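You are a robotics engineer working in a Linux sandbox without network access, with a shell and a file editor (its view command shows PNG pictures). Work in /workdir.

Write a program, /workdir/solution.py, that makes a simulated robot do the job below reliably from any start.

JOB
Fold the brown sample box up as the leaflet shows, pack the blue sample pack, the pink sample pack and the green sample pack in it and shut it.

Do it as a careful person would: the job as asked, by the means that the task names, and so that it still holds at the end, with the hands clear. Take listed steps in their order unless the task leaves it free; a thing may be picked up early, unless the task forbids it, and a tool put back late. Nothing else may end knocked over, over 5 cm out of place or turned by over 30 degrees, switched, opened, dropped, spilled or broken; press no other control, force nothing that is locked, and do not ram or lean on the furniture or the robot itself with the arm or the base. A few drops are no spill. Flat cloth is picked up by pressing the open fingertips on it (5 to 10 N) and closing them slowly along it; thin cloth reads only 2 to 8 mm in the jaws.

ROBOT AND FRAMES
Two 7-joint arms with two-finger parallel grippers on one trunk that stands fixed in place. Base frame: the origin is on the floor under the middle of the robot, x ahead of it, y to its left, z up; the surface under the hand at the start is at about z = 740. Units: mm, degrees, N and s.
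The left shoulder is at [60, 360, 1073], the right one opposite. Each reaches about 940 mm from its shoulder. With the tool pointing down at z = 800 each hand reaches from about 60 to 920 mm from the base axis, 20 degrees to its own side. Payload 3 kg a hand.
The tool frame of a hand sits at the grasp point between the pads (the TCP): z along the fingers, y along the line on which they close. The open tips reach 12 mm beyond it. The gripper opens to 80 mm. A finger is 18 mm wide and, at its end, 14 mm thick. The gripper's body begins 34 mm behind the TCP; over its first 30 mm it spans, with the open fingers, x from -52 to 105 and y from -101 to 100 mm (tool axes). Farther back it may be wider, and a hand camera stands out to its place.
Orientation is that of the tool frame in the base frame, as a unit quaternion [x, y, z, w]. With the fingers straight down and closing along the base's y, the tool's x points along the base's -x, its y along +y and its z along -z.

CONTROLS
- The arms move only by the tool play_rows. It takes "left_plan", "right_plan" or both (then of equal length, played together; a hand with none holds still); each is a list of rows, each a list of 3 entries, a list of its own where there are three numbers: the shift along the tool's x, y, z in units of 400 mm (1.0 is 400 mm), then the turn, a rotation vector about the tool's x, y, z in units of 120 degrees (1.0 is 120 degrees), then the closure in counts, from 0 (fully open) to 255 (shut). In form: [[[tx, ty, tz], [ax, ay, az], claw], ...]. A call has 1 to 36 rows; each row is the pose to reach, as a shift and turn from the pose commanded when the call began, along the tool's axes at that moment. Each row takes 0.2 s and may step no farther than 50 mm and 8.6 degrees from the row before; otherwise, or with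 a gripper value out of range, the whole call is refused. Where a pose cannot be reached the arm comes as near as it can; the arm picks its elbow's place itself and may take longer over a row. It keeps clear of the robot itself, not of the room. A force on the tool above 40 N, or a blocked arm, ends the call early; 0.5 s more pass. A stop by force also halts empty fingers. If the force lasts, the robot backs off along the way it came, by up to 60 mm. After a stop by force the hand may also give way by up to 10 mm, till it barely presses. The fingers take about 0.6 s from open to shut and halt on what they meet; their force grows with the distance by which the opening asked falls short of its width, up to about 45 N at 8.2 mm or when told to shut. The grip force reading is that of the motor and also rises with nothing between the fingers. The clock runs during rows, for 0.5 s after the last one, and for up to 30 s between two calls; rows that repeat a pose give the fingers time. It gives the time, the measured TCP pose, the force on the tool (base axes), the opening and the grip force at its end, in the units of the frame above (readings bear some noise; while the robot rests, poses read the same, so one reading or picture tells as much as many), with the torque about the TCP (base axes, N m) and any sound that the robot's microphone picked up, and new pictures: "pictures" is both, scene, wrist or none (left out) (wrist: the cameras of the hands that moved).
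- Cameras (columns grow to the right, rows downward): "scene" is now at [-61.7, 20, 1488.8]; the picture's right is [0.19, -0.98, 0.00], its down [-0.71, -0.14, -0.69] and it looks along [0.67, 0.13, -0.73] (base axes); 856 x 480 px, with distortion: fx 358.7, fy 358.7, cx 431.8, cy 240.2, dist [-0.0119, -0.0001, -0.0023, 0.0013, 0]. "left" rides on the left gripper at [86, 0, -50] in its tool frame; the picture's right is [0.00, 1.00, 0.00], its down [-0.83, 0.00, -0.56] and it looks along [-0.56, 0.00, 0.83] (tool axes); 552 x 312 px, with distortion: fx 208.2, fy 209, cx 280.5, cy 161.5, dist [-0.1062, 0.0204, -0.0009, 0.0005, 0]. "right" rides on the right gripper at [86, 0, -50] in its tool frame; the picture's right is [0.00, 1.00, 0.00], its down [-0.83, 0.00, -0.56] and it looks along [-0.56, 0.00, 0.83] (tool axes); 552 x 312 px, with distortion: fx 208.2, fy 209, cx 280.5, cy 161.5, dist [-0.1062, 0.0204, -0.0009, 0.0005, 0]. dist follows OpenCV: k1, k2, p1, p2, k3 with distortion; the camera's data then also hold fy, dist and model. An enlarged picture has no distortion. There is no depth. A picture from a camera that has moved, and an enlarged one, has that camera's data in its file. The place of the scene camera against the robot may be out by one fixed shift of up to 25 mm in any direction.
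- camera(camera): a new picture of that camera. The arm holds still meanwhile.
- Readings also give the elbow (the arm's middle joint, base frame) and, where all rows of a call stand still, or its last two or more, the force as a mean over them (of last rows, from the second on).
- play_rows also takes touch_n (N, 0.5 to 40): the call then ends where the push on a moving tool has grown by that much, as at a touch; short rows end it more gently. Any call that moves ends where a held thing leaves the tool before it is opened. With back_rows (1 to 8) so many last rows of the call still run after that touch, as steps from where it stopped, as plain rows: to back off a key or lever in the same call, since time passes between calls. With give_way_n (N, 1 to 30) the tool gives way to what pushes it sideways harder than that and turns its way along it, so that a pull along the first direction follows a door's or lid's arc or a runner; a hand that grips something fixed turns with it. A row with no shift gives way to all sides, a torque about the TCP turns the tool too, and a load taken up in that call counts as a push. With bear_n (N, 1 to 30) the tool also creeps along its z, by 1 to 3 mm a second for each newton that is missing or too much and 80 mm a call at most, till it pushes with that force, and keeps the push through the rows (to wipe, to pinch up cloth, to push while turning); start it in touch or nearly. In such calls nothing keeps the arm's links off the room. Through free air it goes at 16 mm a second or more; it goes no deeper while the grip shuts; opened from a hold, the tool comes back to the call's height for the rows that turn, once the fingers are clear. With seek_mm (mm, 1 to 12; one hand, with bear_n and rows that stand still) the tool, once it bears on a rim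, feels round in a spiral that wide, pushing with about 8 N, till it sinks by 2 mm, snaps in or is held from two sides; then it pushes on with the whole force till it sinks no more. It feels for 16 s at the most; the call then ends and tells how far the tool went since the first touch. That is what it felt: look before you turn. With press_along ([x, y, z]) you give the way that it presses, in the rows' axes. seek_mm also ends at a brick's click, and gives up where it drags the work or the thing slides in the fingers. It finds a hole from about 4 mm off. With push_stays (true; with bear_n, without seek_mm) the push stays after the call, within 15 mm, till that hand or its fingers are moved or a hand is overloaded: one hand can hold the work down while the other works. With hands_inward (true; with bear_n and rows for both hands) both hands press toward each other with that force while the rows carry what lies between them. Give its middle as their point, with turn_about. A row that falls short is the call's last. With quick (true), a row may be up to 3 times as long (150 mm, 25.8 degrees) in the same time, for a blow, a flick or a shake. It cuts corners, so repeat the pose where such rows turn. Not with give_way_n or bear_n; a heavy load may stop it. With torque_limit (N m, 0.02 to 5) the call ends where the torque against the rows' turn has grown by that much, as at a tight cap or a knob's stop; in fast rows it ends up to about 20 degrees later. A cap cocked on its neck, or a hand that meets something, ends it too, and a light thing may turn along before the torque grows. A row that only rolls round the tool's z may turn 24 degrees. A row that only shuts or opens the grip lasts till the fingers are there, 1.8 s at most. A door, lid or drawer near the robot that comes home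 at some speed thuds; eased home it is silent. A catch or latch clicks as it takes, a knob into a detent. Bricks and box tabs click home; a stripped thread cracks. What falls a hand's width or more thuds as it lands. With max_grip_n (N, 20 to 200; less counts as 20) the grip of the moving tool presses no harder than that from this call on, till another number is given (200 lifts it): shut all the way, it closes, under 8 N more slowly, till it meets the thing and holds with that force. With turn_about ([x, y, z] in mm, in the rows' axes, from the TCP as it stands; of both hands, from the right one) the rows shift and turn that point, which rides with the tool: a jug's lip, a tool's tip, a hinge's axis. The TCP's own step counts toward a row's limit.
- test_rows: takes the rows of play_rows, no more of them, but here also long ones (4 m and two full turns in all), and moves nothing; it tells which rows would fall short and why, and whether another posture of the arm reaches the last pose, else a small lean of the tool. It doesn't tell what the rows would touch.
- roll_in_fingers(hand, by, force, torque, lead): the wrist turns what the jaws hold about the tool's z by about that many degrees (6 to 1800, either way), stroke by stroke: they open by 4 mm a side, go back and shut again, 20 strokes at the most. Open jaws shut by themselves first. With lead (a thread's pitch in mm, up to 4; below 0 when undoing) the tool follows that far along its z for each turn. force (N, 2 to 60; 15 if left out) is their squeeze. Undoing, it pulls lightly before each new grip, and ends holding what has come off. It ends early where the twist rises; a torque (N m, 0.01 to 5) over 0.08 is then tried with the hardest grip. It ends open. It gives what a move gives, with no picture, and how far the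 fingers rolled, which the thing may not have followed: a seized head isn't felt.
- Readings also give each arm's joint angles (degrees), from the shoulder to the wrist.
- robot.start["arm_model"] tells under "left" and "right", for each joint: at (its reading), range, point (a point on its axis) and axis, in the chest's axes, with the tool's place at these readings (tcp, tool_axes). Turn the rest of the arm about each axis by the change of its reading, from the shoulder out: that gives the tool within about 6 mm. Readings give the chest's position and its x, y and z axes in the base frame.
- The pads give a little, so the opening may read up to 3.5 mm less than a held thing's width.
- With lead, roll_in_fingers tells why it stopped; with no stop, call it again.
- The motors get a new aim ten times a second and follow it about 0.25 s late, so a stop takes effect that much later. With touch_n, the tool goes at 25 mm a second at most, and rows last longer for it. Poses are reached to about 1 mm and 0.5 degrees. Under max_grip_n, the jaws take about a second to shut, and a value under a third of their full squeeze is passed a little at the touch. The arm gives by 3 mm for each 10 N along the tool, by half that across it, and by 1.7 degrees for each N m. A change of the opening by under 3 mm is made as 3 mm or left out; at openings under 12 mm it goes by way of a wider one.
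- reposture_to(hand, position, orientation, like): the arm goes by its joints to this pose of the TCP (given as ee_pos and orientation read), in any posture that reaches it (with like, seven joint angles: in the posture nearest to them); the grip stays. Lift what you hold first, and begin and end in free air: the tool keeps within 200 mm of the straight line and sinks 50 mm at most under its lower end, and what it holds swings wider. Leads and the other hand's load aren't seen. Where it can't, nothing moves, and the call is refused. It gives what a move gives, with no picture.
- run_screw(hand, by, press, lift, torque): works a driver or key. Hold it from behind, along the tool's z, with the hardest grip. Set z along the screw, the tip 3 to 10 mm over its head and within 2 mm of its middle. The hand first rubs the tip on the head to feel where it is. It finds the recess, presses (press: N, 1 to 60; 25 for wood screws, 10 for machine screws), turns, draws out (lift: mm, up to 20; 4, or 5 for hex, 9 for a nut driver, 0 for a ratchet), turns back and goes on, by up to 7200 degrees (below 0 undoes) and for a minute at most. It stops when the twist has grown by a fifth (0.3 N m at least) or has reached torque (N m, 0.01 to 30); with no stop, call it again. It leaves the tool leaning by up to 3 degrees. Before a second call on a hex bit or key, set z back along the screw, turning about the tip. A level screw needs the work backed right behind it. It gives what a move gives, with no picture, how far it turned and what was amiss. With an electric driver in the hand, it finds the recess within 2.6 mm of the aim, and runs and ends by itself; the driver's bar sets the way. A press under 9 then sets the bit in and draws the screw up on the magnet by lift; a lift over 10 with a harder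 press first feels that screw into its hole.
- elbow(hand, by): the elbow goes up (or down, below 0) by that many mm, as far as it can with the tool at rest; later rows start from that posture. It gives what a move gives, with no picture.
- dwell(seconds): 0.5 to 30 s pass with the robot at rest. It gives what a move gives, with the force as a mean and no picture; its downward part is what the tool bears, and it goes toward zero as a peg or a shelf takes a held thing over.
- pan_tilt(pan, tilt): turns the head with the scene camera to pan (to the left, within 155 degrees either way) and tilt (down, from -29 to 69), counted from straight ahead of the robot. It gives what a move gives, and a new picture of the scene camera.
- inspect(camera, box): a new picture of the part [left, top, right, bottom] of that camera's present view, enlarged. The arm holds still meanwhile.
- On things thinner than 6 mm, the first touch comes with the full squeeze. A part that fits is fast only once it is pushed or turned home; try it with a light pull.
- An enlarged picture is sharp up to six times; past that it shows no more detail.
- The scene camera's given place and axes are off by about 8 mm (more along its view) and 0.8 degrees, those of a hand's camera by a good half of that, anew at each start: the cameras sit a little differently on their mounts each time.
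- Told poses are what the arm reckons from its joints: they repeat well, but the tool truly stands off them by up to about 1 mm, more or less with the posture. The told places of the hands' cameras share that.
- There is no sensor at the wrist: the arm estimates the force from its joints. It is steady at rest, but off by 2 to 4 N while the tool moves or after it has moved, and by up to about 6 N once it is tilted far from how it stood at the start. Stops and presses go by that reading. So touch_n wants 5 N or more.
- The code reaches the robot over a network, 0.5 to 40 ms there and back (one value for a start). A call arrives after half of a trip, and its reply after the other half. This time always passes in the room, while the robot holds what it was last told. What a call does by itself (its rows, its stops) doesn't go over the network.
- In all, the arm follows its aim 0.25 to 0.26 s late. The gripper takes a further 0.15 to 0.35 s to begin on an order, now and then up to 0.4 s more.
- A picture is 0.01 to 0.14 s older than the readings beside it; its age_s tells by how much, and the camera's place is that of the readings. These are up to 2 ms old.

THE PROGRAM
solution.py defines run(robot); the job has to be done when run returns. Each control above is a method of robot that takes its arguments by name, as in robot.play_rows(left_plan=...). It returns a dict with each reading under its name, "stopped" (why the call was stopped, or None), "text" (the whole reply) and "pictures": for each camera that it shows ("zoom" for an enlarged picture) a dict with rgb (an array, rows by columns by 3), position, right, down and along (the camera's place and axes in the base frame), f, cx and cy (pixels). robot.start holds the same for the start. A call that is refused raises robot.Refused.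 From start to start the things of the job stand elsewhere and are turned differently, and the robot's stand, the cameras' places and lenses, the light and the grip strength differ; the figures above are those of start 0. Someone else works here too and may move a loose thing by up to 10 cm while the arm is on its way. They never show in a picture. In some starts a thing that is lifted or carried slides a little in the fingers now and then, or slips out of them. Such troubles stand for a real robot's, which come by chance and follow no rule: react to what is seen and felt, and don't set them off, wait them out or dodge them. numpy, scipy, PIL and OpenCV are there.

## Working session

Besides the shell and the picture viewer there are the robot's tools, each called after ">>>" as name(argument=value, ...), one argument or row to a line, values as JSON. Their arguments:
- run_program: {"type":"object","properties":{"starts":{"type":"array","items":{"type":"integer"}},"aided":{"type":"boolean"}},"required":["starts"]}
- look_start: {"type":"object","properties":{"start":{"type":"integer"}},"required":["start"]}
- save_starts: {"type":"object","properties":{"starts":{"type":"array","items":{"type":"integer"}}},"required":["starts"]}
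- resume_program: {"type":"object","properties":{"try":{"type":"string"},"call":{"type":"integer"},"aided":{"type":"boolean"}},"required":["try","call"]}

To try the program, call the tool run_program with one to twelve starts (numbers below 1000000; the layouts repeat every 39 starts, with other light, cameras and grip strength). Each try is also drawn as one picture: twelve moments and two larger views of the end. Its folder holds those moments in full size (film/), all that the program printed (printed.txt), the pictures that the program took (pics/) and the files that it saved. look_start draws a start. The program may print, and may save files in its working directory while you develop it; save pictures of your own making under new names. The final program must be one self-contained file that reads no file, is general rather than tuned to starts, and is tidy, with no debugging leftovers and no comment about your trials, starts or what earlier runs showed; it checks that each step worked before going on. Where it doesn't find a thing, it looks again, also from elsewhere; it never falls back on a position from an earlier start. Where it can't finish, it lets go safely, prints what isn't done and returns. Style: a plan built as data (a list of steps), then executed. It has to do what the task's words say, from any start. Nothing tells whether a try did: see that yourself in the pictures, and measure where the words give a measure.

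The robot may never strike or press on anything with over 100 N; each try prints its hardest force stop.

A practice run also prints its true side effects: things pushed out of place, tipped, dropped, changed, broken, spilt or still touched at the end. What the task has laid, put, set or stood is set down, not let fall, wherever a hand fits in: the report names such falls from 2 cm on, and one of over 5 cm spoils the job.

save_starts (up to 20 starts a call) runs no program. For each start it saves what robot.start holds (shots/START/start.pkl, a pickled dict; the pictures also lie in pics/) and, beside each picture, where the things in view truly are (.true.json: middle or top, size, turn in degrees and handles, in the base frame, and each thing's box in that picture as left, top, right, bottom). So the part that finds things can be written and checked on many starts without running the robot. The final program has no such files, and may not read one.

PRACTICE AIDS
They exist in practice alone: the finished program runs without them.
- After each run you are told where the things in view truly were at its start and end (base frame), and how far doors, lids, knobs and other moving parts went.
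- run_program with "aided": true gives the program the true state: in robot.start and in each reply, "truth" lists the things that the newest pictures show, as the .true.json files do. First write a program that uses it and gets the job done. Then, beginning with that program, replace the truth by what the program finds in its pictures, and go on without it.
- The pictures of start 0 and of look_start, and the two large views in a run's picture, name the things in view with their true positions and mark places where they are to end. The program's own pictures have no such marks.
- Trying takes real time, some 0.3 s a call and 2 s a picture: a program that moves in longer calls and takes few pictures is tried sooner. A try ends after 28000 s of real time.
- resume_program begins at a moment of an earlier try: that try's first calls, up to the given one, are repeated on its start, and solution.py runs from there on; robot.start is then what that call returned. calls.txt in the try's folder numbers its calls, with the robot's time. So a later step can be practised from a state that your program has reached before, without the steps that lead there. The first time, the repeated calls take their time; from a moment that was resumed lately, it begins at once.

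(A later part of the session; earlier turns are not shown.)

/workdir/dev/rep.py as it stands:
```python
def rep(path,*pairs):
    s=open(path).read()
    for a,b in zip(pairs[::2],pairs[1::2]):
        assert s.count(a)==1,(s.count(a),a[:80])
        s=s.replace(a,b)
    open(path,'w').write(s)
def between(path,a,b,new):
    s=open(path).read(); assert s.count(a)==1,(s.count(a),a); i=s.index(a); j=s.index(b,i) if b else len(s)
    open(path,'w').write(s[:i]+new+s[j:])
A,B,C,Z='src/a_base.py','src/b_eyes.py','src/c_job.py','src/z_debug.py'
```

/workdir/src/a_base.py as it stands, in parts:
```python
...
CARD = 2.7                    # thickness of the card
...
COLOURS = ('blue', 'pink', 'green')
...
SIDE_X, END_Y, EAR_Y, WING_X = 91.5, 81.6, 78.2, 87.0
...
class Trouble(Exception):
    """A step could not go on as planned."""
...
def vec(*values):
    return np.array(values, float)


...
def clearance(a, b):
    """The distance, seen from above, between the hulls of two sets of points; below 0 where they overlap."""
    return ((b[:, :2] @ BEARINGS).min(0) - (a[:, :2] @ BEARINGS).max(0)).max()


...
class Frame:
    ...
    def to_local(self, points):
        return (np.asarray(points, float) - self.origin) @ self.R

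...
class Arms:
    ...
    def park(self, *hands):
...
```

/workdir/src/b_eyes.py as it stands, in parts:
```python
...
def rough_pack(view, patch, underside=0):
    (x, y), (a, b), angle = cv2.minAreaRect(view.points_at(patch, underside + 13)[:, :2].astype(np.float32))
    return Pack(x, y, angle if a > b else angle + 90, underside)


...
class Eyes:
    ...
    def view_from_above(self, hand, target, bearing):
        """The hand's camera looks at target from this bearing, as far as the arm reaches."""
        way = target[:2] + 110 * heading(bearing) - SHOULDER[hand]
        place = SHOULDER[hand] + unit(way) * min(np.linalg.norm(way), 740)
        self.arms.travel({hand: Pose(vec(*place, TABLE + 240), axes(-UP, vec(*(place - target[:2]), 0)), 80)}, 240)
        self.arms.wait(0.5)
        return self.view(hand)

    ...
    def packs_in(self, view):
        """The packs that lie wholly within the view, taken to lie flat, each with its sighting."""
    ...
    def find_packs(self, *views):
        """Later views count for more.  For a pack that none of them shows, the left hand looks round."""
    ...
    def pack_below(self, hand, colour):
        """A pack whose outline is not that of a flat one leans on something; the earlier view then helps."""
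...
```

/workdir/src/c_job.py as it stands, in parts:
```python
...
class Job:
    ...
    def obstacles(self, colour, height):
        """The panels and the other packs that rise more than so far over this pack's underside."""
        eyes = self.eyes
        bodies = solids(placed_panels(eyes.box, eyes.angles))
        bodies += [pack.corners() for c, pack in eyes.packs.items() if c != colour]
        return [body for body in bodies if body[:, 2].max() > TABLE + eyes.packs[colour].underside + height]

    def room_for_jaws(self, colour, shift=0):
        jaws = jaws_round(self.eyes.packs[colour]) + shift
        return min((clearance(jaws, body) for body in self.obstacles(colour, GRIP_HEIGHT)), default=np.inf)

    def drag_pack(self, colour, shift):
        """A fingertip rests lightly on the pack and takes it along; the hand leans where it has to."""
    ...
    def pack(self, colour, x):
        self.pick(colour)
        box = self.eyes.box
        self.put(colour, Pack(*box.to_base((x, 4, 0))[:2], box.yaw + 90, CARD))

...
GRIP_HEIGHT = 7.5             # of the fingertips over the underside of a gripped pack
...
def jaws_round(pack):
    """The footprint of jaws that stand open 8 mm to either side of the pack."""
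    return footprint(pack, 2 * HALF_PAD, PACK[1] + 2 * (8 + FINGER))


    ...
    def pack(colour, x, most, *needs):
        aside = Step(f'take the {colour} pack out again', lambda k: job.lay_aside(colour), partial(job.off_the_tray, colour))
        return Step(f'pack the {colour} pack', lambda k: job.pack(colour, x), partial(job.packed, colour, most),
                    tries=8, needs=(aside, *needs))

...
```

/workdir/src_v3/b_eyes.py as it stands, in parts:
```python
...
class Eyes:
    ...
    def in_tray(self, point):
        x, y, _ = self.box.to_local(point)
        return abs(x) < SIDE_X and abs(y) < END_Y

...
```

```bash
cd /workdir && python3 - <<'EOF'
exec(open('dev/rep.py').read())
between(C,"    def room_for_jaws(","    def drag_pack(",'''    def room_for_jaws(self, colour, shift=0):
        """Further up, where the walls can meet them, the fingers are thicker than at their tips."""
        jaws = jaws_round(self.eyes.packs[colour]) + shift
        return min([np.inf] + [clearance(jaws, body) - thicker for height, thicker in ((GRIP_HEIGHT, 0), (35, 12))
                               for body in self.obstacles(colour, height)])

''')
between(B,"    def find_packs(","    def pack_below(",'''    def find_packs(self, *views):
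        """Later views count for more.  A pack in the tray may be covered; for any other, the left hand looks round."""
        found = {c: (pack, self.sightings[c]) for c, pack in self.packs.items() if self.in_tray(pack)}
        for view in views:
            found.update(self.packs_in(view))
        for x, y, bearing in ((170, 300, 150), (170, 50, 150), (330, 100, 130), (170, -250, 120)):
            if len(found) < len(COLOURS):
                found = {**self.packs_in(self.view_from_above('left', vec(self.edge + x, y), bearing)), **found}
        self.arms.park()
        if len(found) < len(COLOURS):
            raise Trouble(' and '.join(f'the {c} pack' for c in COLOURS if c not in found) + ' cannot be found')
        for colour in COLOURS:
            self.packs[colour], self.sightings[colour] = found[colour]

''')
between(B,"    def lying_flat(","    def packs_in(",'''    def in_tray(self, pack):
        x, y, _ = self.box.to_local(pack.origin)
        return abs(x) < SIDE_X and abs(y) < END_Y

    def lying_flat(self, view, patch):
        return rough_pack(view, patch, CARD * self.in_tray(rough_pack(view, patch)))

''')
EOF
./mr 071_start42 278 'pack the blue' "UNTIL='shut'; DROPS=[('blue',-50,-20,30),('pink',-20,-10,5),('pink',40,-20,-35),('green',20,-60,10),('green',15,-20,5),('green',-20,0,25),('green',25,5,3)]"
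```

```text
state of call 278
```

>>> resume_program(
  try="071_start42",
  call=278,
  aided=true,
)

```text
start 42: the program ran to its end; ended at 733 s after 125 calls; force stops 0; side effects: sample pink was dropped, not set down; blue sample pack was let fall 4 cm into its place; pink sample pack was let fall 5 cm into its place; picture: runs/074_start42/film.png
truly, at the start (base frame, mm): brown sample box middle [628.0, -247.0, 741.0], turned 162.0 degrees; blue sample pack middle [483.0, 98.0, 749.0], turned 145.0 degrees; brown sample box inside top [627.0, -248.0, 743.0], turned 162.0 degrees; pink sample pack middle [651.0, 172.0, 749.0], turned -127.0 degrees; green sample pack middle [713.0, 68.0, 749.0], turned -165.0 degrees; brown sample box right side middle [518.0, -210.0, 741.0], turned to 0.0 degrees (shut 90.0, open 0.0); brown sample box right back ear middle [485.0, -310.0, 741.0], turned to 0.0 degrees (shut 90.0, open 0.0); brown sample box right front ear middle [552.0, -108.0, 741.0], turned to -0.0 degrees (shut 90.0, open 0.0); brown sample box back wall middle [594.0, -347.0, 741.0], turned to -0.0 degrees (shut 90.0, open 0.0); brown sample box front wall middle [661.0, -146.0, 741.0], turned to -0.0 degrees (shut 90.0, open 0.0); brown sample box wall top middle [670.0, -120.0, 741.0], turned to -0.0 degrees (shut 90.0, open 0.0); brown sample box inner wall middle [678.0, -95.0, 741.0], turned to 0.0 degrees (shut 90.0, open 0.0); brown sample box right lid wing middle [461.0, -412.0, 741.0], turned to 0.0 degrees (shut 90.0, open 0.0); brown sample box left side middle [737.0, -283.0, 741.0], turned to 0.0 degrees (shut 90.0, open 0.0); brown sample box lid middle [562.0, -442.0, 741.0], turned to 0.0 degrees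 (shut 90.0, open 0.0); brown sample box left back ear middle [704.0, -383.0, 741.0], turned to 0.0 degrees (shut 90.0, open 0.0)
truly, at the end (base frame, mm): brown sample box middle [577.0, -44.0, 741.0], turned 178.0 degrees; blue sample pack middle [629.0, -50.0, 752.0], turned 87.0 degrees; brown sample box inside top [577.0, -45.0, 743.0], turned 178.0 degrees; pink sample pack middle [589.0, -39.0, 752.0], turned -93.0 degrees; green sample pack middle [535.0, -44.0, 752.0], turned -93.0 degrees; brown sample box lid flap middle [567.0, -285.0, 883.0], turned to 52.8 degrees (shut 90.0, open 0.0); brown sample box right lid wing middle [483.0, -212.0, 833.0], turned to 90.3 degrees (shut 90.0, open 0.0); brown sample box lid middle [569.0, -224.0, 817.0], turned to -0.0 degrees (shut 90.0, open 0.0); brown sample box left lid wing middle [656.0, -220.0, 833.0], turned to 91.7 degrees (shut 90.0, open 0.0); brown sample box back wall middle [573.0, -145.0, 756.0], turned to 37.3 degrees (shut 90.0, open 0.0); brown sample box right back ear middle [509.0, -120.0, 766.0], turned to 88.2 degrees (shut 90.0, open 0.0); brown sample box left back ear middle [639.0, -126.0, 766.0], turned to 87.5 degrees (shut 90.0, open 0.0)
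truly, parts that move: brown sample box right side turns from 90 (shut) to 0 (open) degrees: 0 at the start, 0 to 89.1 on the way, 89 at the end; brown sample box right back ear turns from 90 (shut) to 0 (open) degrees: 0 at the start, 0 to 88.2 on the way, 88.2 at the end; brown sample box right front ear turns from 90 (shut) to 0 (open) degrees: -0 at the start, -0 to -0 on the way, -0 at the end; brown sample box back wall turns from 90 (shut) to 0 (open) degrees: -0 at the start, -0 to 37.6 on the way, 37.3 at the end; brown sample box front wall turns from 90 (shut) to 0 (open) degrees: -0 at the start, -0 to 89.4 on the way, 89.4 at the end; brown sample box wall top turns from 90 (shut) to 0 (open) degrees: -0 at the start, -0 to 84.7 on the way, 84.7 at the end; brown sample box inner wall turns from 90 (shut) to 0 (open) degrees: 0 at the start, 0 to 94.4 on the way, 94.4 at the end; brown sample box right lid wing turns from 90 (shut) to 0 (open) degrees: 0 at the start, 0 to 90.3 on the way, 90.3 at the end
pack the blue pack: dropped
pack the pink pack: dropped
Not done: shut the lid
```

```bash
cd /workdir && ./P "" 90 | sed -E 's/box\([0-9,-]+\)//; s/err\([0-9,.-]+\)//; s/NFE.90//' | grep -v TROUBLE.dropped
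```

```text
edge 390 left 352 station 570 -40  b(155,-238,9,-87) p(-84,-263,9,-87) g(-8,-283,9,-89)  NS+89 FS+89  FFE+90 FW+89
4 t549 pack the blue pack 
 DROP -50 -20 30
22 t575 NEED# take the blue pack out again <-    FFE+90 b(-47,-13,12,-65) p(-89,-261,9,-88) g(-13,-283,9,-90)
 ok  b(62,-280,9,-88) p(-89,-261,9,-88) g(-13,-283,9,-90)   FFE+90
53 t620 pack the blue pack #2 <-    FFE+90 b(62,-280,9,-88) p(-89,-261,9,-88) g(-13,-283,9,-90)
 ok  b(-36,3,12,89) p(-89,-261,9,-88) g(-13,-283,9,-90)   FFE+90
71 t646 pack the pink pack 
 DROP -20 -10 5
 ok  b(-36,3,12,89) p(12,-6,12,-90) g(-13,-283,9,-90)   FFE+90
89 t673 make room for the green pack 
 ok  b(-59,3,12,89) p(-19,-6,12,89) g(-13,-283,9,-90)   FFE+90
97 t690 pack the green pack 
 ok  b(-59,3,12,89) p(-19,-6,12,89) g(42,1,12,89)   FFE+90
115 t716 leave room for the wings 
 ok    FFE+90
end 125
```

```bash
cd /workdir && ./mr 071_start42 278 'pack the blue' "UNTIL='shut'; DROPS=[('pink',-32,-5,5),('pink',40,-20,-35),('green',20,-60,10),('green',-5,-20,15),('green',-20,0,25),('green',15,5,3)]"
```

```text
state of call 278
```

>>> resume_program(
  try="071_start42",
  call=278,
  aided=true,
)

```text
start 42: the program ran to its end; ended at 963 s after 280 calls; force stops 0; side effects: green sample pack was let fall 4 cm into its place; picture: runs/075_start42/film.png
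truly, at the start (base frame, mm): brown sample box middle [628.0, -247.0, 741.0], turned 162.0 degrees; blue sample pack middle [483.0, 98.0, 749.0], turned 145.0 degrees; brown sample box inside top [627.0, -248.0, 743.0], turned 162.0 degrees; pink sample pack middle [651.0, 172.0, 749.0], turned -127.0 degrees; green sample pack middle [713.0, 68.0, 749.0], turned -165.0 degrees; brown sample box right side middle [518.0, -210.0, 741.0], turned to 0.0 degrees (shut 90.0, open 0.0); brown sample box right back ear middle [485.0, -310.0, 741.0], turned to 0.0 degrees (shut 90.0, open 0.0); brown sample box right front ear middle [552.0, -108.0, 741.0], turned to -0.0 degrees (shut 90.0, open 0.0); brown sample box back wall middle [594.0, -347.0, 741.0], turned to -0.0 degrees (shut 90.0, open 0.0); brown sample box front wall middle [661.0, -146.0, 741.0], turned to -0.0 degrees (shut 90.0, open 0.0); brown sample box wall top middle [670.0, -120.0, 741.0], turned to -0.0 degrees (shut 90.0, open 0.0); brown sample box inner wall middle [678.0, -95.0, 741.0], turned to 0.0 degrees (shut 90.0, open 0.0); brown sample box right lid wing middle [461.0, -412.0, 741.0], turned to 0.0 degrees (shut 90.0, open 0.0); brown sample box left side middle [737.0, -283.0, 741.0], turned to 0.0 degrees (shut 90.0, open 0.0); brown sample box lid middle [562.0, -442.0, 741.0], turned to 0.0 degrees (shut 90.0, open 0.0); brown sample box left back ear middle [704.0, -383.0, 741.0], turned to 0.0 degrees (shut 90.0, open 0.0)
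truly, at the end (base frame, mm): brown sample box middle [577.0, -44.0, 741.0], turned 177.0 degrees; blue sample pack middle [626.0, -49.0, 752.0], turned 85.0 degrees; brown sample box inside top [577.0, -45.0, 743.0], turned 177.0 degrees; pink sample pack middle [585.0, -48.0, 752.0], turned -95.0 degrees; green sample pack middle [524.0, -48.0, 752.0], turned -93.0 degrees; brown sample box lid flap middle [567.0, -285.0, 883.0], turned to 52.7 degrees (shut 90.0, open 0.0); brown sample box right lid wing middle [483.0, -212.0, 833.0], turned to 90.3 degrees (shut 90.0, open 0.0); brown sample box lid middle [569.0, -224.0, 817.0], turned to -0.1 degrees (shut 90.0, open 0.0); brown sample box left lid wing middle [656.0, -220.0, 833.0], turned to 91.7 degrees (shut 90.0, open 0.0); brown sample box back wall middle [573.0, -144.0, 756.0], turned to 37.2 degrees (shut 90.0, open 0.0); brown sample box right back ear middle [509.0, -120.0, 766.0], turned to 88.2 degrees (shut 90.0, open 0.0); brown sample box left back ear middle [639.0, -126.0, 766.0], turned to 87.5 degrees (shut 90.0, open 0.0)
truly, parts that move: brown sample box right side turns from 90 (shut) to 0 (open) degrees: 0 at the start, 0 to 89.1 on the way, 89 at the end; brown sample box right back ear turns from 90 (shut) to 0 (open) degrees: 0 at the start, 0 to 88.2 on the way, 88.2 at the end; brown sample box right front ear turns from 90 (shut) to 0 (open) degrees: -0 at the start, -0 to -0 on the way, -0 at the end; brown sample box back wall turns from 90 (shut) to 0 (open) degrees: -0 at the start, -0 to 37.6 on the way, 37.2 at the end; brown sample box front wall turns from 90 (shut) to 0 (open) degrees: -0 at the start, -0 to 89.4 on the way, 89.4 at the end; brown sample box wall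 top turns from 90 (shut) to 0 (open) degrees: -0 at the start, -0 to 84.7 on the way, 84.7 at the end; brown sample box inner wall turns from 90 (shut) to 0 (open) degrees: 0 at the start, 0 to 94.4 on the way, 94.4 at the end; brown sample box right lid wing turns from 90 (shut) to 0 (open) degrees: 0 at the start, 0 to 90.3 on the way, 90.3 at the end
pack the pink pack: dropped
pack the pink pack: dropped
pack the green pack: dropped
pack the green pack: dropped
pack the green pack: dropped
pack the green pack: dropped
Not done: shut the lid
```

```bash
cd /workdir && ./P "" 70 | sed -E 's/box\([0-9,-]+\)//; s/err\([0-9,.-]+\)//; s/[NF]FE.90//g' | grep -v TROUBLE.dropped
```

```text
edge 390 left 352 station 570 -40  b(155,-238,9,-87) p(-84,-263,9,-87) g(-8,-283,9,-89)  NS+89 FS+89   FW+89
4 t549 pack the blue pack 
 ok  b(-36,2,12,89) p(-89,-261,9,-88) g(-13,-283,9,-90)   
22 t576 pack the pink pack 
 DROP -32 -5 5
40 t604 NEED# take the pink pack out again <-     b(-36,2,12,89) p(-38,-2,30,-88) g(-13,-283,9,-90)
 below pink (-37,-2,31,-88) true b(-36,2,12,89) p(-38,-2,30,-88) g(-13,-283,9,-90)
 below pink (-37,-2,32,-88) true b(-36,2,12,89) p(-38,-2,30,-88) g(-13,-283,9,-90)
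 below pink (-36,-2,32,-87) true b(-36,2,12,89) p(-38,-2,30,-88) g(-13,-283,9,-90)
 ok  b(-36,2,12,89) p(-135,-240,9,-88) g(-13,-283,9,-90)   
60 t633 pack the pink pack #2 <-     b(-36,2,12,89) p(-135,-240,9,-88) g(-13,-283,9,-90)
 DROP 40 -20 -35
78 t659 NEED# take the pink pack out again <-     b(-36,2,12,89) p(40,-20,12,55) g(-13,-283,9,-90)
 ok  b(-36,2,12,89) p(150,-241,9,-87) g(-13,-283,9,-90)   
111 t707 pack the pink pack #3 <-     b(-36,2,12,89) p(150,-241,9,-87) g(-13,-283,9,-90)
 ok  b(-36,2,12,89) p(26,4,12,-90) g(-13,-283,9,-90)   
129 t733 make room for the green pack 
 ok  b(-59,3,12,89) p(-18,4,12,89) g(-13,-283,9,-90)   
137 t750 pack the green pack 
 DROP 20 -60 10
155 t776 NEED# take the green pack out again <-     b(-59,3,12,89) p(-18,4,12,89) g(34,-34,38,-82,t30)
 below green (34,-35,36,-81) true b(-59,3,12,89) p(-18,4,12,89) g(34,-34,38,-82,t30)
 below green (36,-35,38,-81) true b(-59,3,12,89) p(-18,4,12,89) g(34,-34,38,-82,t30)
 below green (34,-34,35,-78) true b(-59,3,12,89) p(-18,4,12,89) g(34,-34,38,-82,t30)
 ok  b(-59,3,12,89) p(-18,4,12,89) g(121,-253,9,-88)   
176 t806 pack the green pack #2 <-     b(-59,3,12,89) p(-18,4,12,89) g(121,-253,9,-88)
 DROP -5 -20 15
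194 t833 NEED# take the green pack out again <-     b(-59,3,12,89) p(-18,4,12,89) g(-5,-18,30,-75)
 below green (-6,-17,31,-73) true b(-59,3,12,89) p(-18,4,12,89) g(-5,-18,30,-75)
 below green (-6,-18,32,-72) true b(-59,3,12,89) p(-18,4,12,89) g(-5,-18,30,-75)
 below green (-6,-17,32,-72) true b(-59,3,12,89) p(-18,4,12,89) g(-5,-18,30,-75)
 ok  b(-59,1,12,-90) p(-18,4,12,-90) g(-130,-242,9,-89)   
214 t863 pack the green pack #3 <-     b(-59,1,12,-90) p(-18,4,12,-90) g(-130,-242,9,-89)
 DROP -20 0 25
232 t890 NEED# take the green pack out again <-     b(-59,1,12,-90) p(-18,4,12,-90) g(-22,2,30,-61)
 below green (-23,3,30,-61) true b(-59,1,12,-90) p(-18,4,12,-90) g(-22,2,30,-61)
 below green (-22,3,31,-60) true b(-59,1,12,-90) p(-18,4,12,-90) g(-22,2,30,-61)
 below green (-22,3,31,-61) true b(-59,1,12,-90) p(-18,4,12,-90) g(-22,2,30,-61)
 ok  b(-59,1,12,-90) p(-18,4,12,-90) g(-130,-243,9,-87)   
252 t920 pack the green pack #4 <-     b(-59,1,12,-90) p(-18,4,12,-90) g(-130,-243,9,-87)
 DROP 15 5 3
 ok  b(-59,1,12,-90) p(-18,4,12,-90) g(53,7,12,-90,t180)   
270 t947 leave room for the wings 
 ok    
end 280
```

```bash
cd /workdir && grep -n "shut the lid" runs/070_start57/log.txt runs/070_start59/log.txt | cut -c1-250; ./mr 070_start57 386 'shut the lid' ""
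```

```text
runs/070_start57/log.txt:320:386 t750 shut the lid 
runs/070_start59/log.txt:304:378 t714 shut the lid 
runs/070_start59/log.txt:318:393 t742 shut the lid #2 <- box(648,-41,180) NS89 FS89 NFE90 FFE90 NBE89 FBE89 FW89 WT84 IW95 NW90 FW87 F54 BW46 L23 err(0.0,0.5,-0.5) F+104
state of call 386
```

>>> resume_program(
  try="070_start57",
  call=386,
  aided=true,
)

```text
start 57: the program crashed; ended at 759 s after 4 calls; force stops 2, the hardest at 40 N; side effects: none; picture: runs/076_start57/film.png
truly, at the start (base frame, mm): brown sample box middle [587.0, -94.0, 741.0], turned -161.0 degrees; blue sample pack middle [536.0, 229.0, 749.0], turned -158.0 degrees; brown sample box inside top [587.0, -96.0, 743.0], turned -161.0 degrees; pink sample pack middle [783.0, 51.0, 749.0], turned 95.0 degrees; green sample pack middle [785.0, 236.0, 749.0], turned -65.0 degrees; brown sample box right side middle [478.0, -133.0, 741.0], turned to 0.0 degrees (shut 90.0, open 0.0); brown sample box right back ear middle [513.0, -232.0, 741.0], turned to 0.0 degrees (shut 90.0, open 0.0); brown sample box back wall middle [622.0, -194.0, 741.0], turned to -0.0 degrees (shut 90.0, open 0.0); brown sample box front wall middle [552.0, 5.0, 741.0], turned to -0.0 degrees (shut 90.0, open 0.0); brown sample box right front ear middle [442.0, -31.0, 741.0], turned to -0.0 degrees (shut 90.0, open 0.0); brown sample box wall top middle [543.0, 31.0, 741.0], turned to -0.0 degrees (shut 90.0, open 0.0); brown sample box inner wall middle [534.0, 57.0, 741.0], turned to 0.0 degrees (shut 90.0, open 0.0); brown sample box left side middle [696.0, -56.0, 741.0], turned to 0.0 degrees (shut 90.0, open 0.0); brown sample box left back ear middle [731.0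, -156.0, 741.0], turned to 0.0 degrees (shut 90.0, open 0.0); brown sample box right lid wing middle [556.0, -327.0, 741.0], turned to 0.0 degrees (shut 90.0, open 0.0); brown sample box lid middle [655.0, -289.0, 741.0], turned to 0.0 degrees (shut 90.0, open 0.0)
truly, at the end (base frame, mm): brown sample box middle [574.0, -40.0, 741.0], turned -180.0 degrees; blue sample pack middle [591.0, -44.0, 752.0], turned -90.0 degrees; brown sample box inside top [574.0, -41.0, 743.0], turned -180.0 degrees; pink sample pack middle [540.0, -44.0, 752.0], turned 92.0 degrees; green sample pack middle [779.0, 234.0, 749.0], turned -64.0 degrees; brown sample box lid flap middle [576.0, -294.0, 866.0], turned to 55.4 degrees (shut 90.0, open 0.0); brown sample box right lid wing middle [488.0, -221.0, 824.0], turned to 90.0 degrees (shut 90.0, open 0.0); brown sample box lid middle [575.0, -227.0, 807.0], turned to -0.7 degrees (shut 90.0, open 0.0); brown sample box left lid wing middle [664.0, -220.0, 824.0], turned to 86.5 degrees (shut 90.0, open 0.0); brown sample box back wall middle [575.0, -142.0, 754.0], turned to 32.1 degrees (shut 90.0, open 0.0); brown sample box right back ear middle [511.0, -119.0, 765.0], turned to 87.7 degrees (shut 90.0, open 0.0); brown sample box left back ear middle [640.0, -118.0, 766.0], turned to 88.7 degrees (shut 90.0, open 0.0)
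truly, parts that move: brown sample box right side turns from 90 (shut) to 0 (open) degrees: 0 at the start, 0 to 136.5 on the way, 91 at the end; brown sample box right back ear turns from 90 (shut) to 0 (open) degrees: 0 at the start, -4 to 164.6 on the way, 87.7 at the end; brown sample box back wall turns from 90 (shut) to 0 (open) degrees: -0 at the start, -0.3 to 32.1 on the way, 32.1 at the end; brown sample box front wall turns from 90 (shut) to 0 (open) degrees: -0 at the start, -1.2 to 90.8 on the way, 89.4 at the end; brown sample box right front ear turns from 90 (shut) to 0 (open) degrees: -0 at the start, -4 to 136.9 on the way, 89.6 at the end; brown sample box wall top turns from 90 (shut) to 0 (open) degrees: -0 at the start, -0.4 to 87.7 on the way, 83.7 at the end; brown sample box inner wall turns from 90 (shut) to 0 (open) degrees: 0 at the start, 0 to 112 on the way, 95.4 at the end; brown sample box left side turns from 90 (shut) to 0 (open) degrees: 0 at the start, 0 to 136 on the way, 89 at the end
Traceback (most recent call last):
  File "solution.py", line 1687, in run
    try: _run(robot)
         ~~~~^^^^^^^
  File "solution.py", line 1592, in run
    job.eyes.survey()
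    ~~~~~~~~~~~~~~~^^
  File "solution.py", line 1683, in _dsv
    s.look()
    ~~~~~~^^
  File "solution.py", line 764, in look
    self.find_packs(wide, close)
    ~~~~~~~~~~~~~~~^^^^^^^^^^^^^
  File "solution.py", line 794, in find_packs
    found = {c: (pack, self.sightings[c]) for c, pack in self.packs.items() if self.in_tray(pack)}
                       ~~~~~~~~~~~~~~^^^
KeyError: 'blue'
```

```bash
cd /workdir && sed -E 's/ (NS|FS|NFE|FFE|NBE|FBE|WT|IW)\+?[0-9]+//g; s/  +/ /g' $(ls -d runs/* | tail -1)/log.txt | cut -c1-170 | head -90
```

```text
Traceback (most recent call last):
 File "solution.py", line 1687, in run
 try: _run(robot)
 ~~~~^^^^^^^
 File "solution.py", line 1592, in run
 job.eyes.survey()
 ~~~~~~~~~~~~~~~^^
 File "solution.py", line 1683, in _dsv
 s.look()
 ~~~~~~^^
 File "solution.py", line 764, in look
 self.find_packs(wide, close)
 ~~~~~~~~~~~~~~~^^^^^^^^^^^^^
 File "solution.py", line 794, in find_packs
 found = {c: (pack, self.sightings[c]) for c, pack in self.packs.items() if self.in_tray(pack)}
 ~~~~~~~~~~~~~~^^^
KeyError: 'blue'
```

```bash
cd /workdir && for d in runs/07[01]*; do echo -n "${d:5} "; awk '/fold the (near|far) wing/{s=$5; } /^    ok/{ if(s!=""){ if(match($0,/ NW[0-9]+/)) printf "%s", substr($0,RSTART,RLENGTH); if(s=="far"&&match($0,/NW[0-9]+ FW[0-9]+/)) printf "%s", substr($0,RSTART+4,RLENGTH-4); if(match($0,/err.*/)) printf "%s", substr($0,RSTART+index(substr($0,RSTART),")")); s=""} } /wing up #/{ if(match($0,/ NW[0-9]+( FW[0-9]+)?/)) printf " (%s)", substr($0,RSTART,RLENGTH)} END{print ""}' $d/log.txt; done; sed -E 's/ (NS|FS|NFE|FFE|NBE|FBE|WT|IW)\+?[0-9]+//g; s/  +/ /g' runs/071_start42/log.txt | awk '/shut the lid/{f=1} f' | cut -c1-150; sed -E 's/ (NS|FS|NFE|FFE|NBE|FBE|WT|IW)\+?[0-9]+//g; s/  +/ /g' runs/070_start57/log.txt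 | awk '/shut the lid/{f=1} f' | cut -c1-150
```

```text
070_start40 
070_start41  NW91  NW91 FW87 
070_start45 
070_start46  NW91  NW90 FW86 
070_start49  NW90  NW90 FW86 
070_start54  NW91  ( NW91 FW12) ( NW91 FW12) ( NW91 FW78) NW91 FW99 
070_start57  NW82  NW82 FW87 
070_start59  NW90  NW90 FW87 
070_start60  NW90  NW90 FW86 
070_start64 
070_start67  NW90  NW90 FW88 
070_start71  ( NW5) ( NW3) NW89  NW89 FW86 
071_start40  NW90  NW90 FW92 
071_start42  NW90  NW90 FW91 
071_start43  NW91  NW91 FW92 
071_start44  NW92  NW92 FW92 
071_start45  NW90  ( NW90) NW90 FW91 
071_start47  NW89  NW89 FW90 
071_start51  NW92  NW92 FW91 
071_start54  NW91  NW91 FW92 
071_start62  NW90  NW90 FW92 
071_start64  NW90  NW90 FW92 
071_start66  NW90  NW90 FW92 
071_start69  NW90  NW90 FW92 
349 t658 shut the lid 
 350 L[0.1 -94.5 64.7] f[0.6 -1.1 -1.9] w0.0 g27 R[-0.7 269.6 66.4] f[-0.4 1.4 1.7] w0.0 g26 box(577,-44,178) FW89 NW90 FW91 F53 BW37
 352 L[0.2 -94.9 57.7] f[3.6 -1.7 8.3] w0.0 g27 box(577,-44,178) FW89 NW90 FW91 F53 BW37
 353 R[-1.2 25.1 124.9] f[-1.6 4.0 1.6] w0.0 g26 box(577,-44,178) FW89 NW90 FW91 F53 BW90 L44
 354 R[-0.8 38.6 111.5] f[-1.5 -0.8 2.6] w0.0 g27 box(577,-44,177) FW89 NW90 FW91 F53 BW90 L44
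 355 R[-0.8 72.7 69.3] f[-2.0 1.2 2.2] w60.4 g1 box(577,-44,177) FW90 NW90 FW91 F53 BW90 L48
 356 L[0.3 -143.3 197.0] f[-0.3 -0.4 -1.5] w0.0 g26 box(577,-42,177) FW90 NW90 FW91 F53 BW90 L47
 357 L[-0.3 -70.1 148.5] f[-0.4 -1.4 0.4] w0.0 g27 box(578,-42,177) FW89 NW90 FW91 F76 BW90 L48
 358 L[0.1 -84.2 64.0] f[0.5 -4.0 1.9] w0.0 g26 R[-1.7 60.5 61.3] f[0.7 4.4 1.9] w60.4 g2 box(578,-44,177) FW89 NW90 FW91 F93 BW86 L83
 359 R[-1.3 58.3 58.9] f[-1.1 4.9 2.0] w60.4 g0 box(578,-45,177) FW89 NW90 FW91 F90 BW87 L88
 360 L[0.6 -131.7 97.8] f[1.4 -1.0 -1.6] w0.0 g26 box(578,-44,177) FW89 NW90 FW91 F90 BW87 L88
 361 R[-1.5 53.5 57.7] f[3.0 3.6 11.3] w60.0 g0 box(578,-43,177) FW89 NW90 FW91 F87 BW90 L92
 362 L[135.4 -538.3 189.4] f[1.4 -0.6 0.0] w0.0 g26 box(578,-43,177) FW89 NW90 FW91 F86 BW89 L93
 363 R[-0.6 68.2 133.8] f[0.7 0.6 1.8] w60.0 g0 box(578,-43,177) FW89 NW90 FW91 F85 BW88 L94
 364 R[82.3 459.7 191.0] f[0.3 -0.8 2.0] w60.0 g0 box(578,-43,177) FW89 NW90 FW91 F85 BW88 L94
 ok box(578,-43,177) FW89 NW90 FW91 F85 BW88 L94 b(-49,4,12,-90) p(-9,5,12,-90) g(41,3,12,-90) err(0.4,-1.0,0.1) 
end 367
386 t750 shut the lid 
 387 L[-0.2 -95.0 64.2] f[-0.2 -1.6 1.8] w0.0 g24 R[-0.5 268.0 66.8] f[2.1 -2.4 -1.2] w0.0 g24 box(569,-42,181) FW89 NW82 FW87 F53 BW37
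 389 L[0.1 -94.2 57.6] f[1.4 -2.8 9.4] w0.0 g24 box(569,-42,181) FW89 NW82 FW87 F53 BW37
 390 L[0.1 -94.2 57.6] f[1.7 -3.4 11.3] w0.0 g23 box(569,-42,181) FW89 NW82 FW87 F53 BW37
 391 R[0.2 24.5 126.4] f[2.3 1.0 -2.0] w0.0 g23 box(569,-42,181) FW89 NW84 FW87 F53 BW90 L43
 392 R[0.0 37.8 113.7] f[2.3 -1.4 -2.3] w0.0 g23 box(569,-42,181) FW90 NW84 FW87 F53 BW90 L43
 393 R[-0.1 71.5 70.9] f[3.3 0.0 -1.2] w59.9 g0 box(569,-42,181) FW90 NW84 FW87 F53 BW90 L47
 394 L[0.2 -142.2 197.9] f[-0.2 -1.2 1.2] w0.0 g24 box(569,-38,181) FW90 NW84 FW87 F53 BW90 L44
 395 L[-0.4 -69.3 148.6] f[-0.1 -3.1 3.8] w0.0 g23 box(569,-37,181) FW89 NW84 FW87 F85 BW90 L45
 396 L[-1.0 -83.6 64.8] f[-0.6 -3.9 4.8] w0.0 g23 R[-0.5 59.1 64.0] f[1.5 3.2 2.0] w59.8 g0 box(569,-38,181) FW90 NW84 FW87 F111 BW90 L74
 397 L[0.4 -131.7 97.8] f[-0.2 -0.8 0.7] w0.0 g23 box(569,-37,181) FW89 NW87 FW87 F94 BW90 L75
 ! 398 stopped in row 4 (right hand): the force on the tool passed its limit at 43 N (the readings are from after the stop); th
 398 R[-2.8 53.2 71.5] f[1.7 -1.9 1.8] w60.3 g1 box(569,-32,181) FW89 NW87 FW87 F61 BW90 L75
 TROUBLE stopped in row 4 (right hand): the force on the tool passed its limit at 43 N (the readings are from after the stop); the commanded pose is n
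 399 R[-1.9 63.2 130.2] f[2.1 -0.2 0.7] w59.9 g0 box(569,-32,181) FW89 NW84 FW87 F60 BW76 L54
 400 L[0.4 -152.0 154.1] f[0.9 -0.7 0.2] w0.0 g24 box(569,-32,181) FW89 NW84 FW87 F60 BW76 L54
 401 L[90.4 -545.3 191.2] f[0.6 -0.6 2.7] w0.0 g23 box(569,-32,181) FW89 NW84 FW87 F60 BW76 L55
 402 R[109.0 453.7 194.5] f[2.2 -1.3 0.1] w59.9 g0 box(569,-32,181) FW89 NW82 FW87 F60 BW49 L40
end 404
```

```bash
cd /workdir && ls && wc -l src/*.py && cat mk && cat S
```

```text
L
P
S
__pycache__
arm.py
dev
dump.py
feas.py
geo.py
m.png
mk
mont.py
mr
mx
pics
prof.py
rect.py
runs
shots
solution.py
src
src_v1
src_v2
src_v3
start0
stats.py
t_a.py
  303 src/a_base.py
  527 src/b_eyes.py
   55 src/b_truth.py
  772 src/c_job.py
  102 src/z_debug.py
 1759 total
#!/bin/bash
# usage: ./mk eyesfile 'python settings'
cd /workdir; cat src/a_base.py src/$1.py src/c_job.py src/z_debug.py > solution.py
echo "SAVE=True; VERBOSE=(); FROM=[None]; UNTIL=None; SEED={}; RESUME=None" >> solution.py; echo "$2" >> solution.py; python3 -m py_compile solution.py
#!/usr/bin/env python3
# brief summary of runs: ./S 070
import sys,glob,re
for d in sorted(glob.glob(f'/workdir/runs/{sys.argv[1]}*')):
    L=[l.rstrip() for l in open(d+'/log.txt') if not l.startswith('      ')]
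    print('==',d.split('/')[-1],L[0][:150] if L else '')
    step=''
    for i,l in enumerate(L[1:]):
        if re.match(r'\d+ t\d+',l):
            step=l
            if '#' in l: print('  ',re.sub(r' (NS|FS|NFE|FFE)(89|90)','',l)[:190])
        elif 'TROUBLE' in l: print('  ',step[:45],l.strip()[:110])
        elif 'FAILED' in l or 'Error' in l: print('  ',step[:45],l.strip()[:190])
    ok=[l for l in L if l.startswith('    ok')]
    print('   last:',step[:40],re.sub(r' (NS|FS|NFE|FFE|NBE|FBE)(88|89|90)','',ok[-1])[6:200] if ok else '',L[-1][:100] if L else '')
```

```bash
cd /workdir && cat src/a_base.py
```

```text
"""Folds a flat mailer box up, packs three sample packs in it and shuts it.

Lengths are in mm and angles in degrees.  The box frame has its origin on the table under the
middle of the box's floor, y toward the lid and z up.  The box is worked on with the lid to the
robot's right, so that its +x side is the near one.
"""
from collections import namedtuple
from contextlib import suppress
from functools import partial

import cv2
import numpy as np
from scipy.optimize import least_squares
from scipy.spatial.transform import Rotation

TABLE = 740.0                 # height of the table top
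CARD = 2.7                    # thickness of the card
PACK = (104.0, 40.0, 18.0)
COLOURS = ('blue', 'pink', 'green')

# The blank, as distances from the middle of the floor or between creases.
SIDE_X, END_Y, EAR_Y, WING_X = 91.5, 81.6, 78.2, 87.0
WALL, WALL_TOP, INNER_WALL, LID, FLAP, WING = 48.1, 6.8, 47.2, 153.0, 39.4, 39.5

# The hands.
HANDS = ('left', 'right')
TIP, FINGER, HALF_PAD = 11.7, 14.0, 9.0   # tip beyond the TCP, its thickness and half its width
SHOULDER = {'left': (60.0, 360.0), 'right': (60.0, -360.0)}
REST_JOINTS = [-115.6, 49.4, 96.0, 144.3, -59.5, 61.2, -67.3]   # elbow out, clear of the view


class Trouble(Exception):
    """A step could not go on as planned."""


# ---------------------------------------------------------------------------------- geometry

def vec(*values):
    return np.array(values, float)


def unit(v):
    return np.asarray(v, float) / np.linalg.norm(v)


def heading(angle):
    return vec(np.cos(np.radians(angle)), np.sin(np.radians(angle)))


def wrap(angle, period=360):
    return (angle + period / 2) % period - period / 2


def turn(axis, angle):
    return Rotation.from_rotvec(unit(axis) * np.radians(angle)).as_matrix()


def angle_between(a, b):
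    return np.degrees(Rotation.from_matrix(a.T @ b).magnitude())


def axes(z, x):
    """The orientation with this z axis and its x axis as near to x as can be."""
    z = unit(z)
    x = unit(x - z * np.dot(x, z))
    return np.column_stack([x, np.cross(z, x), z])


def sweep(first, last, step):
    """Evenly spaced values from first to last, at most step apart."""
    return np.linspace(first, last, int(np.ceil(abs(last - first) / step)) + 1)


def clearance(a, b):
    """The distance, seen from above, between the hulls of two sets of points; below 0 where they overlap."""
    return ((b[:, :2] @ BEARINGS).min(0) - (a[:, :2] @ BEARINGS).max(0)).max()


BEARINGS = heading(np.arange(0, 360, 0.5))
UP = vec(0, 0, 1)
DOWNWARD = axes(-UP, vec(-1, 0, 0))


class Pose(namedtuple('Pose', 'p R gap')):
    """Place and orientation of a TCP, and the opening of its jaws."""

    def moved(self, shift):
        return self._replace(p=self.p + shift)

    def raised(self, height):
        return self.moved(UP * height)

    def opened(self, gap):
        return self._replace(gap=gap)


class Frame:
    """A place on the table and a turn about the vertical."""

    def __init__(self, x, y, yaw):
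        self.x, self.y, self.yaw = x, y, yaw
        self.origin, self.R = vec(x, y, TABLE), turn(UP, yaw)

    def to_base(self, points):
        return self.origin + np.asarray(points, float) @ self.R.T

    def to_local(self, points):
        return (np.asarray(points, float) - self.origin) @ self.R

    def tool(self, tip, z, x, gap=0):
        """The pose with the middle of the fingertips at tip; all given in this frame."""
        return Pose(self.to_base(tip - unit(z) * TIP), self.R @ axes(z, x), gap)

    def toward(self, other, share):
        return Frame(*(vec(self.x, self.y) * (1 - share) + vec(other.x, other.y) * share),
                     self.yaw + wrap(other.yaw - self.yaw) * share)

    def near(self, other, distance, angle):
        return (np.linalg.norm(self.origin - other.origin) < distance
                and abs(wrap(self.yaw - other.yaw)) < angle)


# -------------------------------------------------------------------------------------- arms

def other(hand):
    return 'right' if hand == 'left' else 'left'


def rest_pose(hand, gap):
    side = 1 if hand == 'left' else -1
    return Pose(vec(470, 500 * side, 930), turn(UP, -90 * side) @ DOWNWARD, gap)


def yaw_and_tilt(R, hand):
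    """Splits an orientation into a turn within this wrist's range and a tilt vector."""
    axis = np.cross(-UP, R[:, 2])
    size = np.linalg.norm(axis)
    tilt = axis * np.arctan2(size, -R[2, 2]) / max(size, 1e-9)
    x = Rotation.from_rotvec(-tilt).apply(R[:, 0])
    middle = -60 if hand == 'left' else 60
    return middle + wrap(np.degrees(np.arctan2(-x[1], -x[0])) - middle), tilt


def between(a, b, share):
    rotvec = Rotation.from_matrix(a.R.T @ b.R).as_rotvec()
    return Pose(a.p + (b.p - a.p) * share, a.R @ Rotation.from_rotvec(rotvec * share).as_matrix(), b.gap)


def row(start, pose):
    rotvec = Rotation.from_matrix(start.R.T @ pose.R).as_rotvec()
    return [(start.R.T @ (pose.p - start.p) / 400).tolist(), (np.degrees(rotvec) / 120).tolist(),
            int(round(255 * (1 - np.clip(pose.gap, 0, 80) / 80)))]


class Arms:
    """Moves the hands through poses given in the base frame."""

    def __init__(self, robot):
        self.robot, self.readings, self.clicks = robot, dict(robot.start), 0
        self.aim = {hand: self.measured(hand) for hand in HANDS}
        self.aim_is_exact = dict.fromkeys(HANDS, False)
        self.holder = 'right'     # the hand that steadies the work

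    def call(self, control, **arguments):
        try:
            reply = getattr(self.robot, control)(**arguments)
        except self.robot.Refused as refusal:
            raise Trouble(f'{control} was refused: {refusal}')
        self.readings.update(reply)
        self.clicks += sum(line.count('click') for line in reply['text'].split('\n') if 'heard' in line)
        return reply

    def measured(self, hand):
        R = Rotation.from_quat(self.readings[hand + '_orientation']).as_matrix()
        return Pose(vec(*self.readings[hand + '_ee_pos']), R, self.width(hand))

    def width(self, hand):
        return self.readings[hand + '_grip_width']

    def force(self, hand):
        return vec(*self.readings[hand + '_wrist_force'])

    def wait(self, seconds):
        self.call('dwell', seconds=seconds)

    def move(self, paths, step=45.0, **options):
        """Runs each hand along its list of poses, in rows of at most step mm."""
        rows, last = [], self.aim
        for poses in zip(*paths.values()):
            goal = dict(zip(paths, poses))
            count = max(max(np.linalg.norm(goal[h].p - last[h].p) / step,
                            angle_between(last[h].R, goal[h].R) / 8, 1) for h in goal)
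            shares = np.linspace(0, 1, int(np.ceil(count)) + 1)[1:]
            rows += [{h: between(last[h], goal[h], share) for h in goal} for share in shares]
            last = goal
        while rows:
            count = 1
            while count < min(36, len(rows)) and all(
                    angle_between(self.aim[h].R, rows[count][h].R) < 115 for h in paths):
                count += 1
            batch, rows = rows[:count], rows[count:]
            plans = {h + '_plan': [row(self.aim[h], r[h]) for r in batch] for h in paths}
            reply = self.call('play_rows', **plans, **options)
            self.aim = {**self.aim, **batch[-1]}
            short = [line for line in reply['text'].split('\n') if 'out of reach' in line]
            if short or 'bear_n' in options:
                self.aim_is_exact.update(dict.fromkeys(paths, False))
            why = reply['stopped'] or (short[0] if short and not all(map(self.arrived, paths)) else None)
            if why:
                for hand in HANDS if 'limit' in why else paths:
                    self.aim[hand] = self.measured(hand).opened(self.aim[hand].gap)
                    self.aim_is_exact[hand] = False
                if 'held thing left' not in why:
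                    raise Trouble(why)
                self.move({h: [batch[-1][h]] for h in paths}, step=min(step, 10), **options)

    def given(self, hand):
        """How far the hand stands off its aim."""
        return self.measured(hand).p - self.aim[hand].p

    def arrived(self, hand):
        return np.linalg.norm(self.given(hand)) < 3 and angle_between(self.measured(hand).R, self.aim[hand].R) < 2

    def go(self, hand, *poses, **options):
        self.move({hand: poses}, **options)

    def grip(self, hand, gap, **options):
        self.go(hand, self.aim[hand].opened(gap), **options)

    def feel(self, hand, goal, force):
        """Goes straight toward goal; tells whether it touched something on the way."""
        start = self.aim[hand]
        try:
            self.go(hand, goal, step=5, touch_n=force)
        except Trouble as trouble:
            if 'as much as was asked' not in str(trouble):
                raise
            way = unit(goal.p - start.p)
            self.aim[hand] = goal._replace(p=start.p + way * (way @ (self.aim[hand].p - start.p)))
            return True
        return False

    def bear(self, hand, force, free):
        """Presses down with this force; free is the force read before the touch."""
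        for _ in range(4):
            missing = force - (self.force(hand) - free)[2]
            if abs(missing) < 1.5:
                break
            self.go(hand, self.aim[hand].raised(-np.clip(missing / 2.6, -6, 6)), step=2)

    def crossing(self, hand, goal, z, count):
        """Poses at the height z on the straight way to goal, turning within the wrist's range."""
        start = self.aim[hand]
        (yaw0, tilt0), (yaw1, tilt1) = yaw_and_tilt(start.R, hand), yaw_and_tilt(goal.R, hand)
        a, b = vec(*start.p[:2], z), vec(*goal.p[:2], z)
        poses = [start._replace(p=a)]
        for k in np.linspace(0, 1, count + 1)[1:]:
            tilt = Rotation.from_rotvec(tilt0 + (tilt1 - tilt0) * k).as_matrix()
            poses.append(Pose(a + (b - a) * k, tilt @ turn(UP, yaw0 + (yaw1 - yaw0) * k) @ DOWNWARD, goal.gap))
        return poses

    def travel(self, goals, height=110):
        """Rises to at least this height over the table, crosses over and comes down at the goals."""
        turns = [abs(yaw_and_tilt(goal.R, h)[0] - yaw_and_tilt(self.aim[h].R, h)[0]) for h, goal in goals.items()]
        count = int(max(turns) // 30) + 1
        self.move({h: self.crossing(h, goal, max(TABLE + height, self.aim[h].p[2], goal.p[2]), count) + [goal]
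                   for h, goal in goals.items()})

    def settle(self, hand):
        """Goes to the rest pose by the joints, which also makes the aim exact again."""
        pose = rest_pose(hand, self.aim[hand].gap)
        self.call('reposture_to', hand=hand, position=pose.p.tolist(), like=REST_JOINTS,
                  orientation=Rotation.from_matrix(pose.R).as_quat().tolist())
        self.aim[hand], self.aim_is_exact[hand] = pose, True

    def away(self, hands):
        return [hand for hand in hands if np.linalg.norm(self.aim[hand].p - rest_pose(hand, 0).p) > 1]

    def park(self, *hands):
        hands = hands or HANDS
        if self.away(hands):
            self.travel({hand: rest_pose(hand, self.aim[hand].gap) for hand in self.away(hands)})
        for hand in hands:
            bent = np.abs(np.subtract(self.readings[hand + '_joint angles'], REST_JOINTS)).max()
            if bent > 8 or not self.aim_is_exact[hand] or not self.arrived(hand):
                self.settle(hand)

    def let_go(self):
        """Sets down what is held, draws the hands back along their fingers (the steadying one last) and parks them."""
        for hand in self.away((other(self.holder), self.holder)):
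            with suppress(Trouble):
                if self.width(hand) > 30 and self.aim[hand].gap == 0:
                    self.feel(hand, self.aim[hand].raised(TABLE - self.aim[hand].p[2]), 7)
                    self.grip(hand, self.width(hand) + 6, max_grip_n=200)
                elif 1.5 < self.width(hand) < 30:
                    self.grip(hand, min(self.width(hand) + 30, 42))
                self.go(hand, self.aim[hand].moved(-self.aim[hand].R[:, 2] * 60), step=15)
        for height in (230, 160):
            for hand in sorted(self.away(HANDS), key=lambda h: -self.aim[h].p[2]):
                with suppress(Trouble):
                    self.travel({hand: rest_pose(hand, self.aim[hand].gap)}, height)
        for hand in HANDS:
            self.settle(hand)
```

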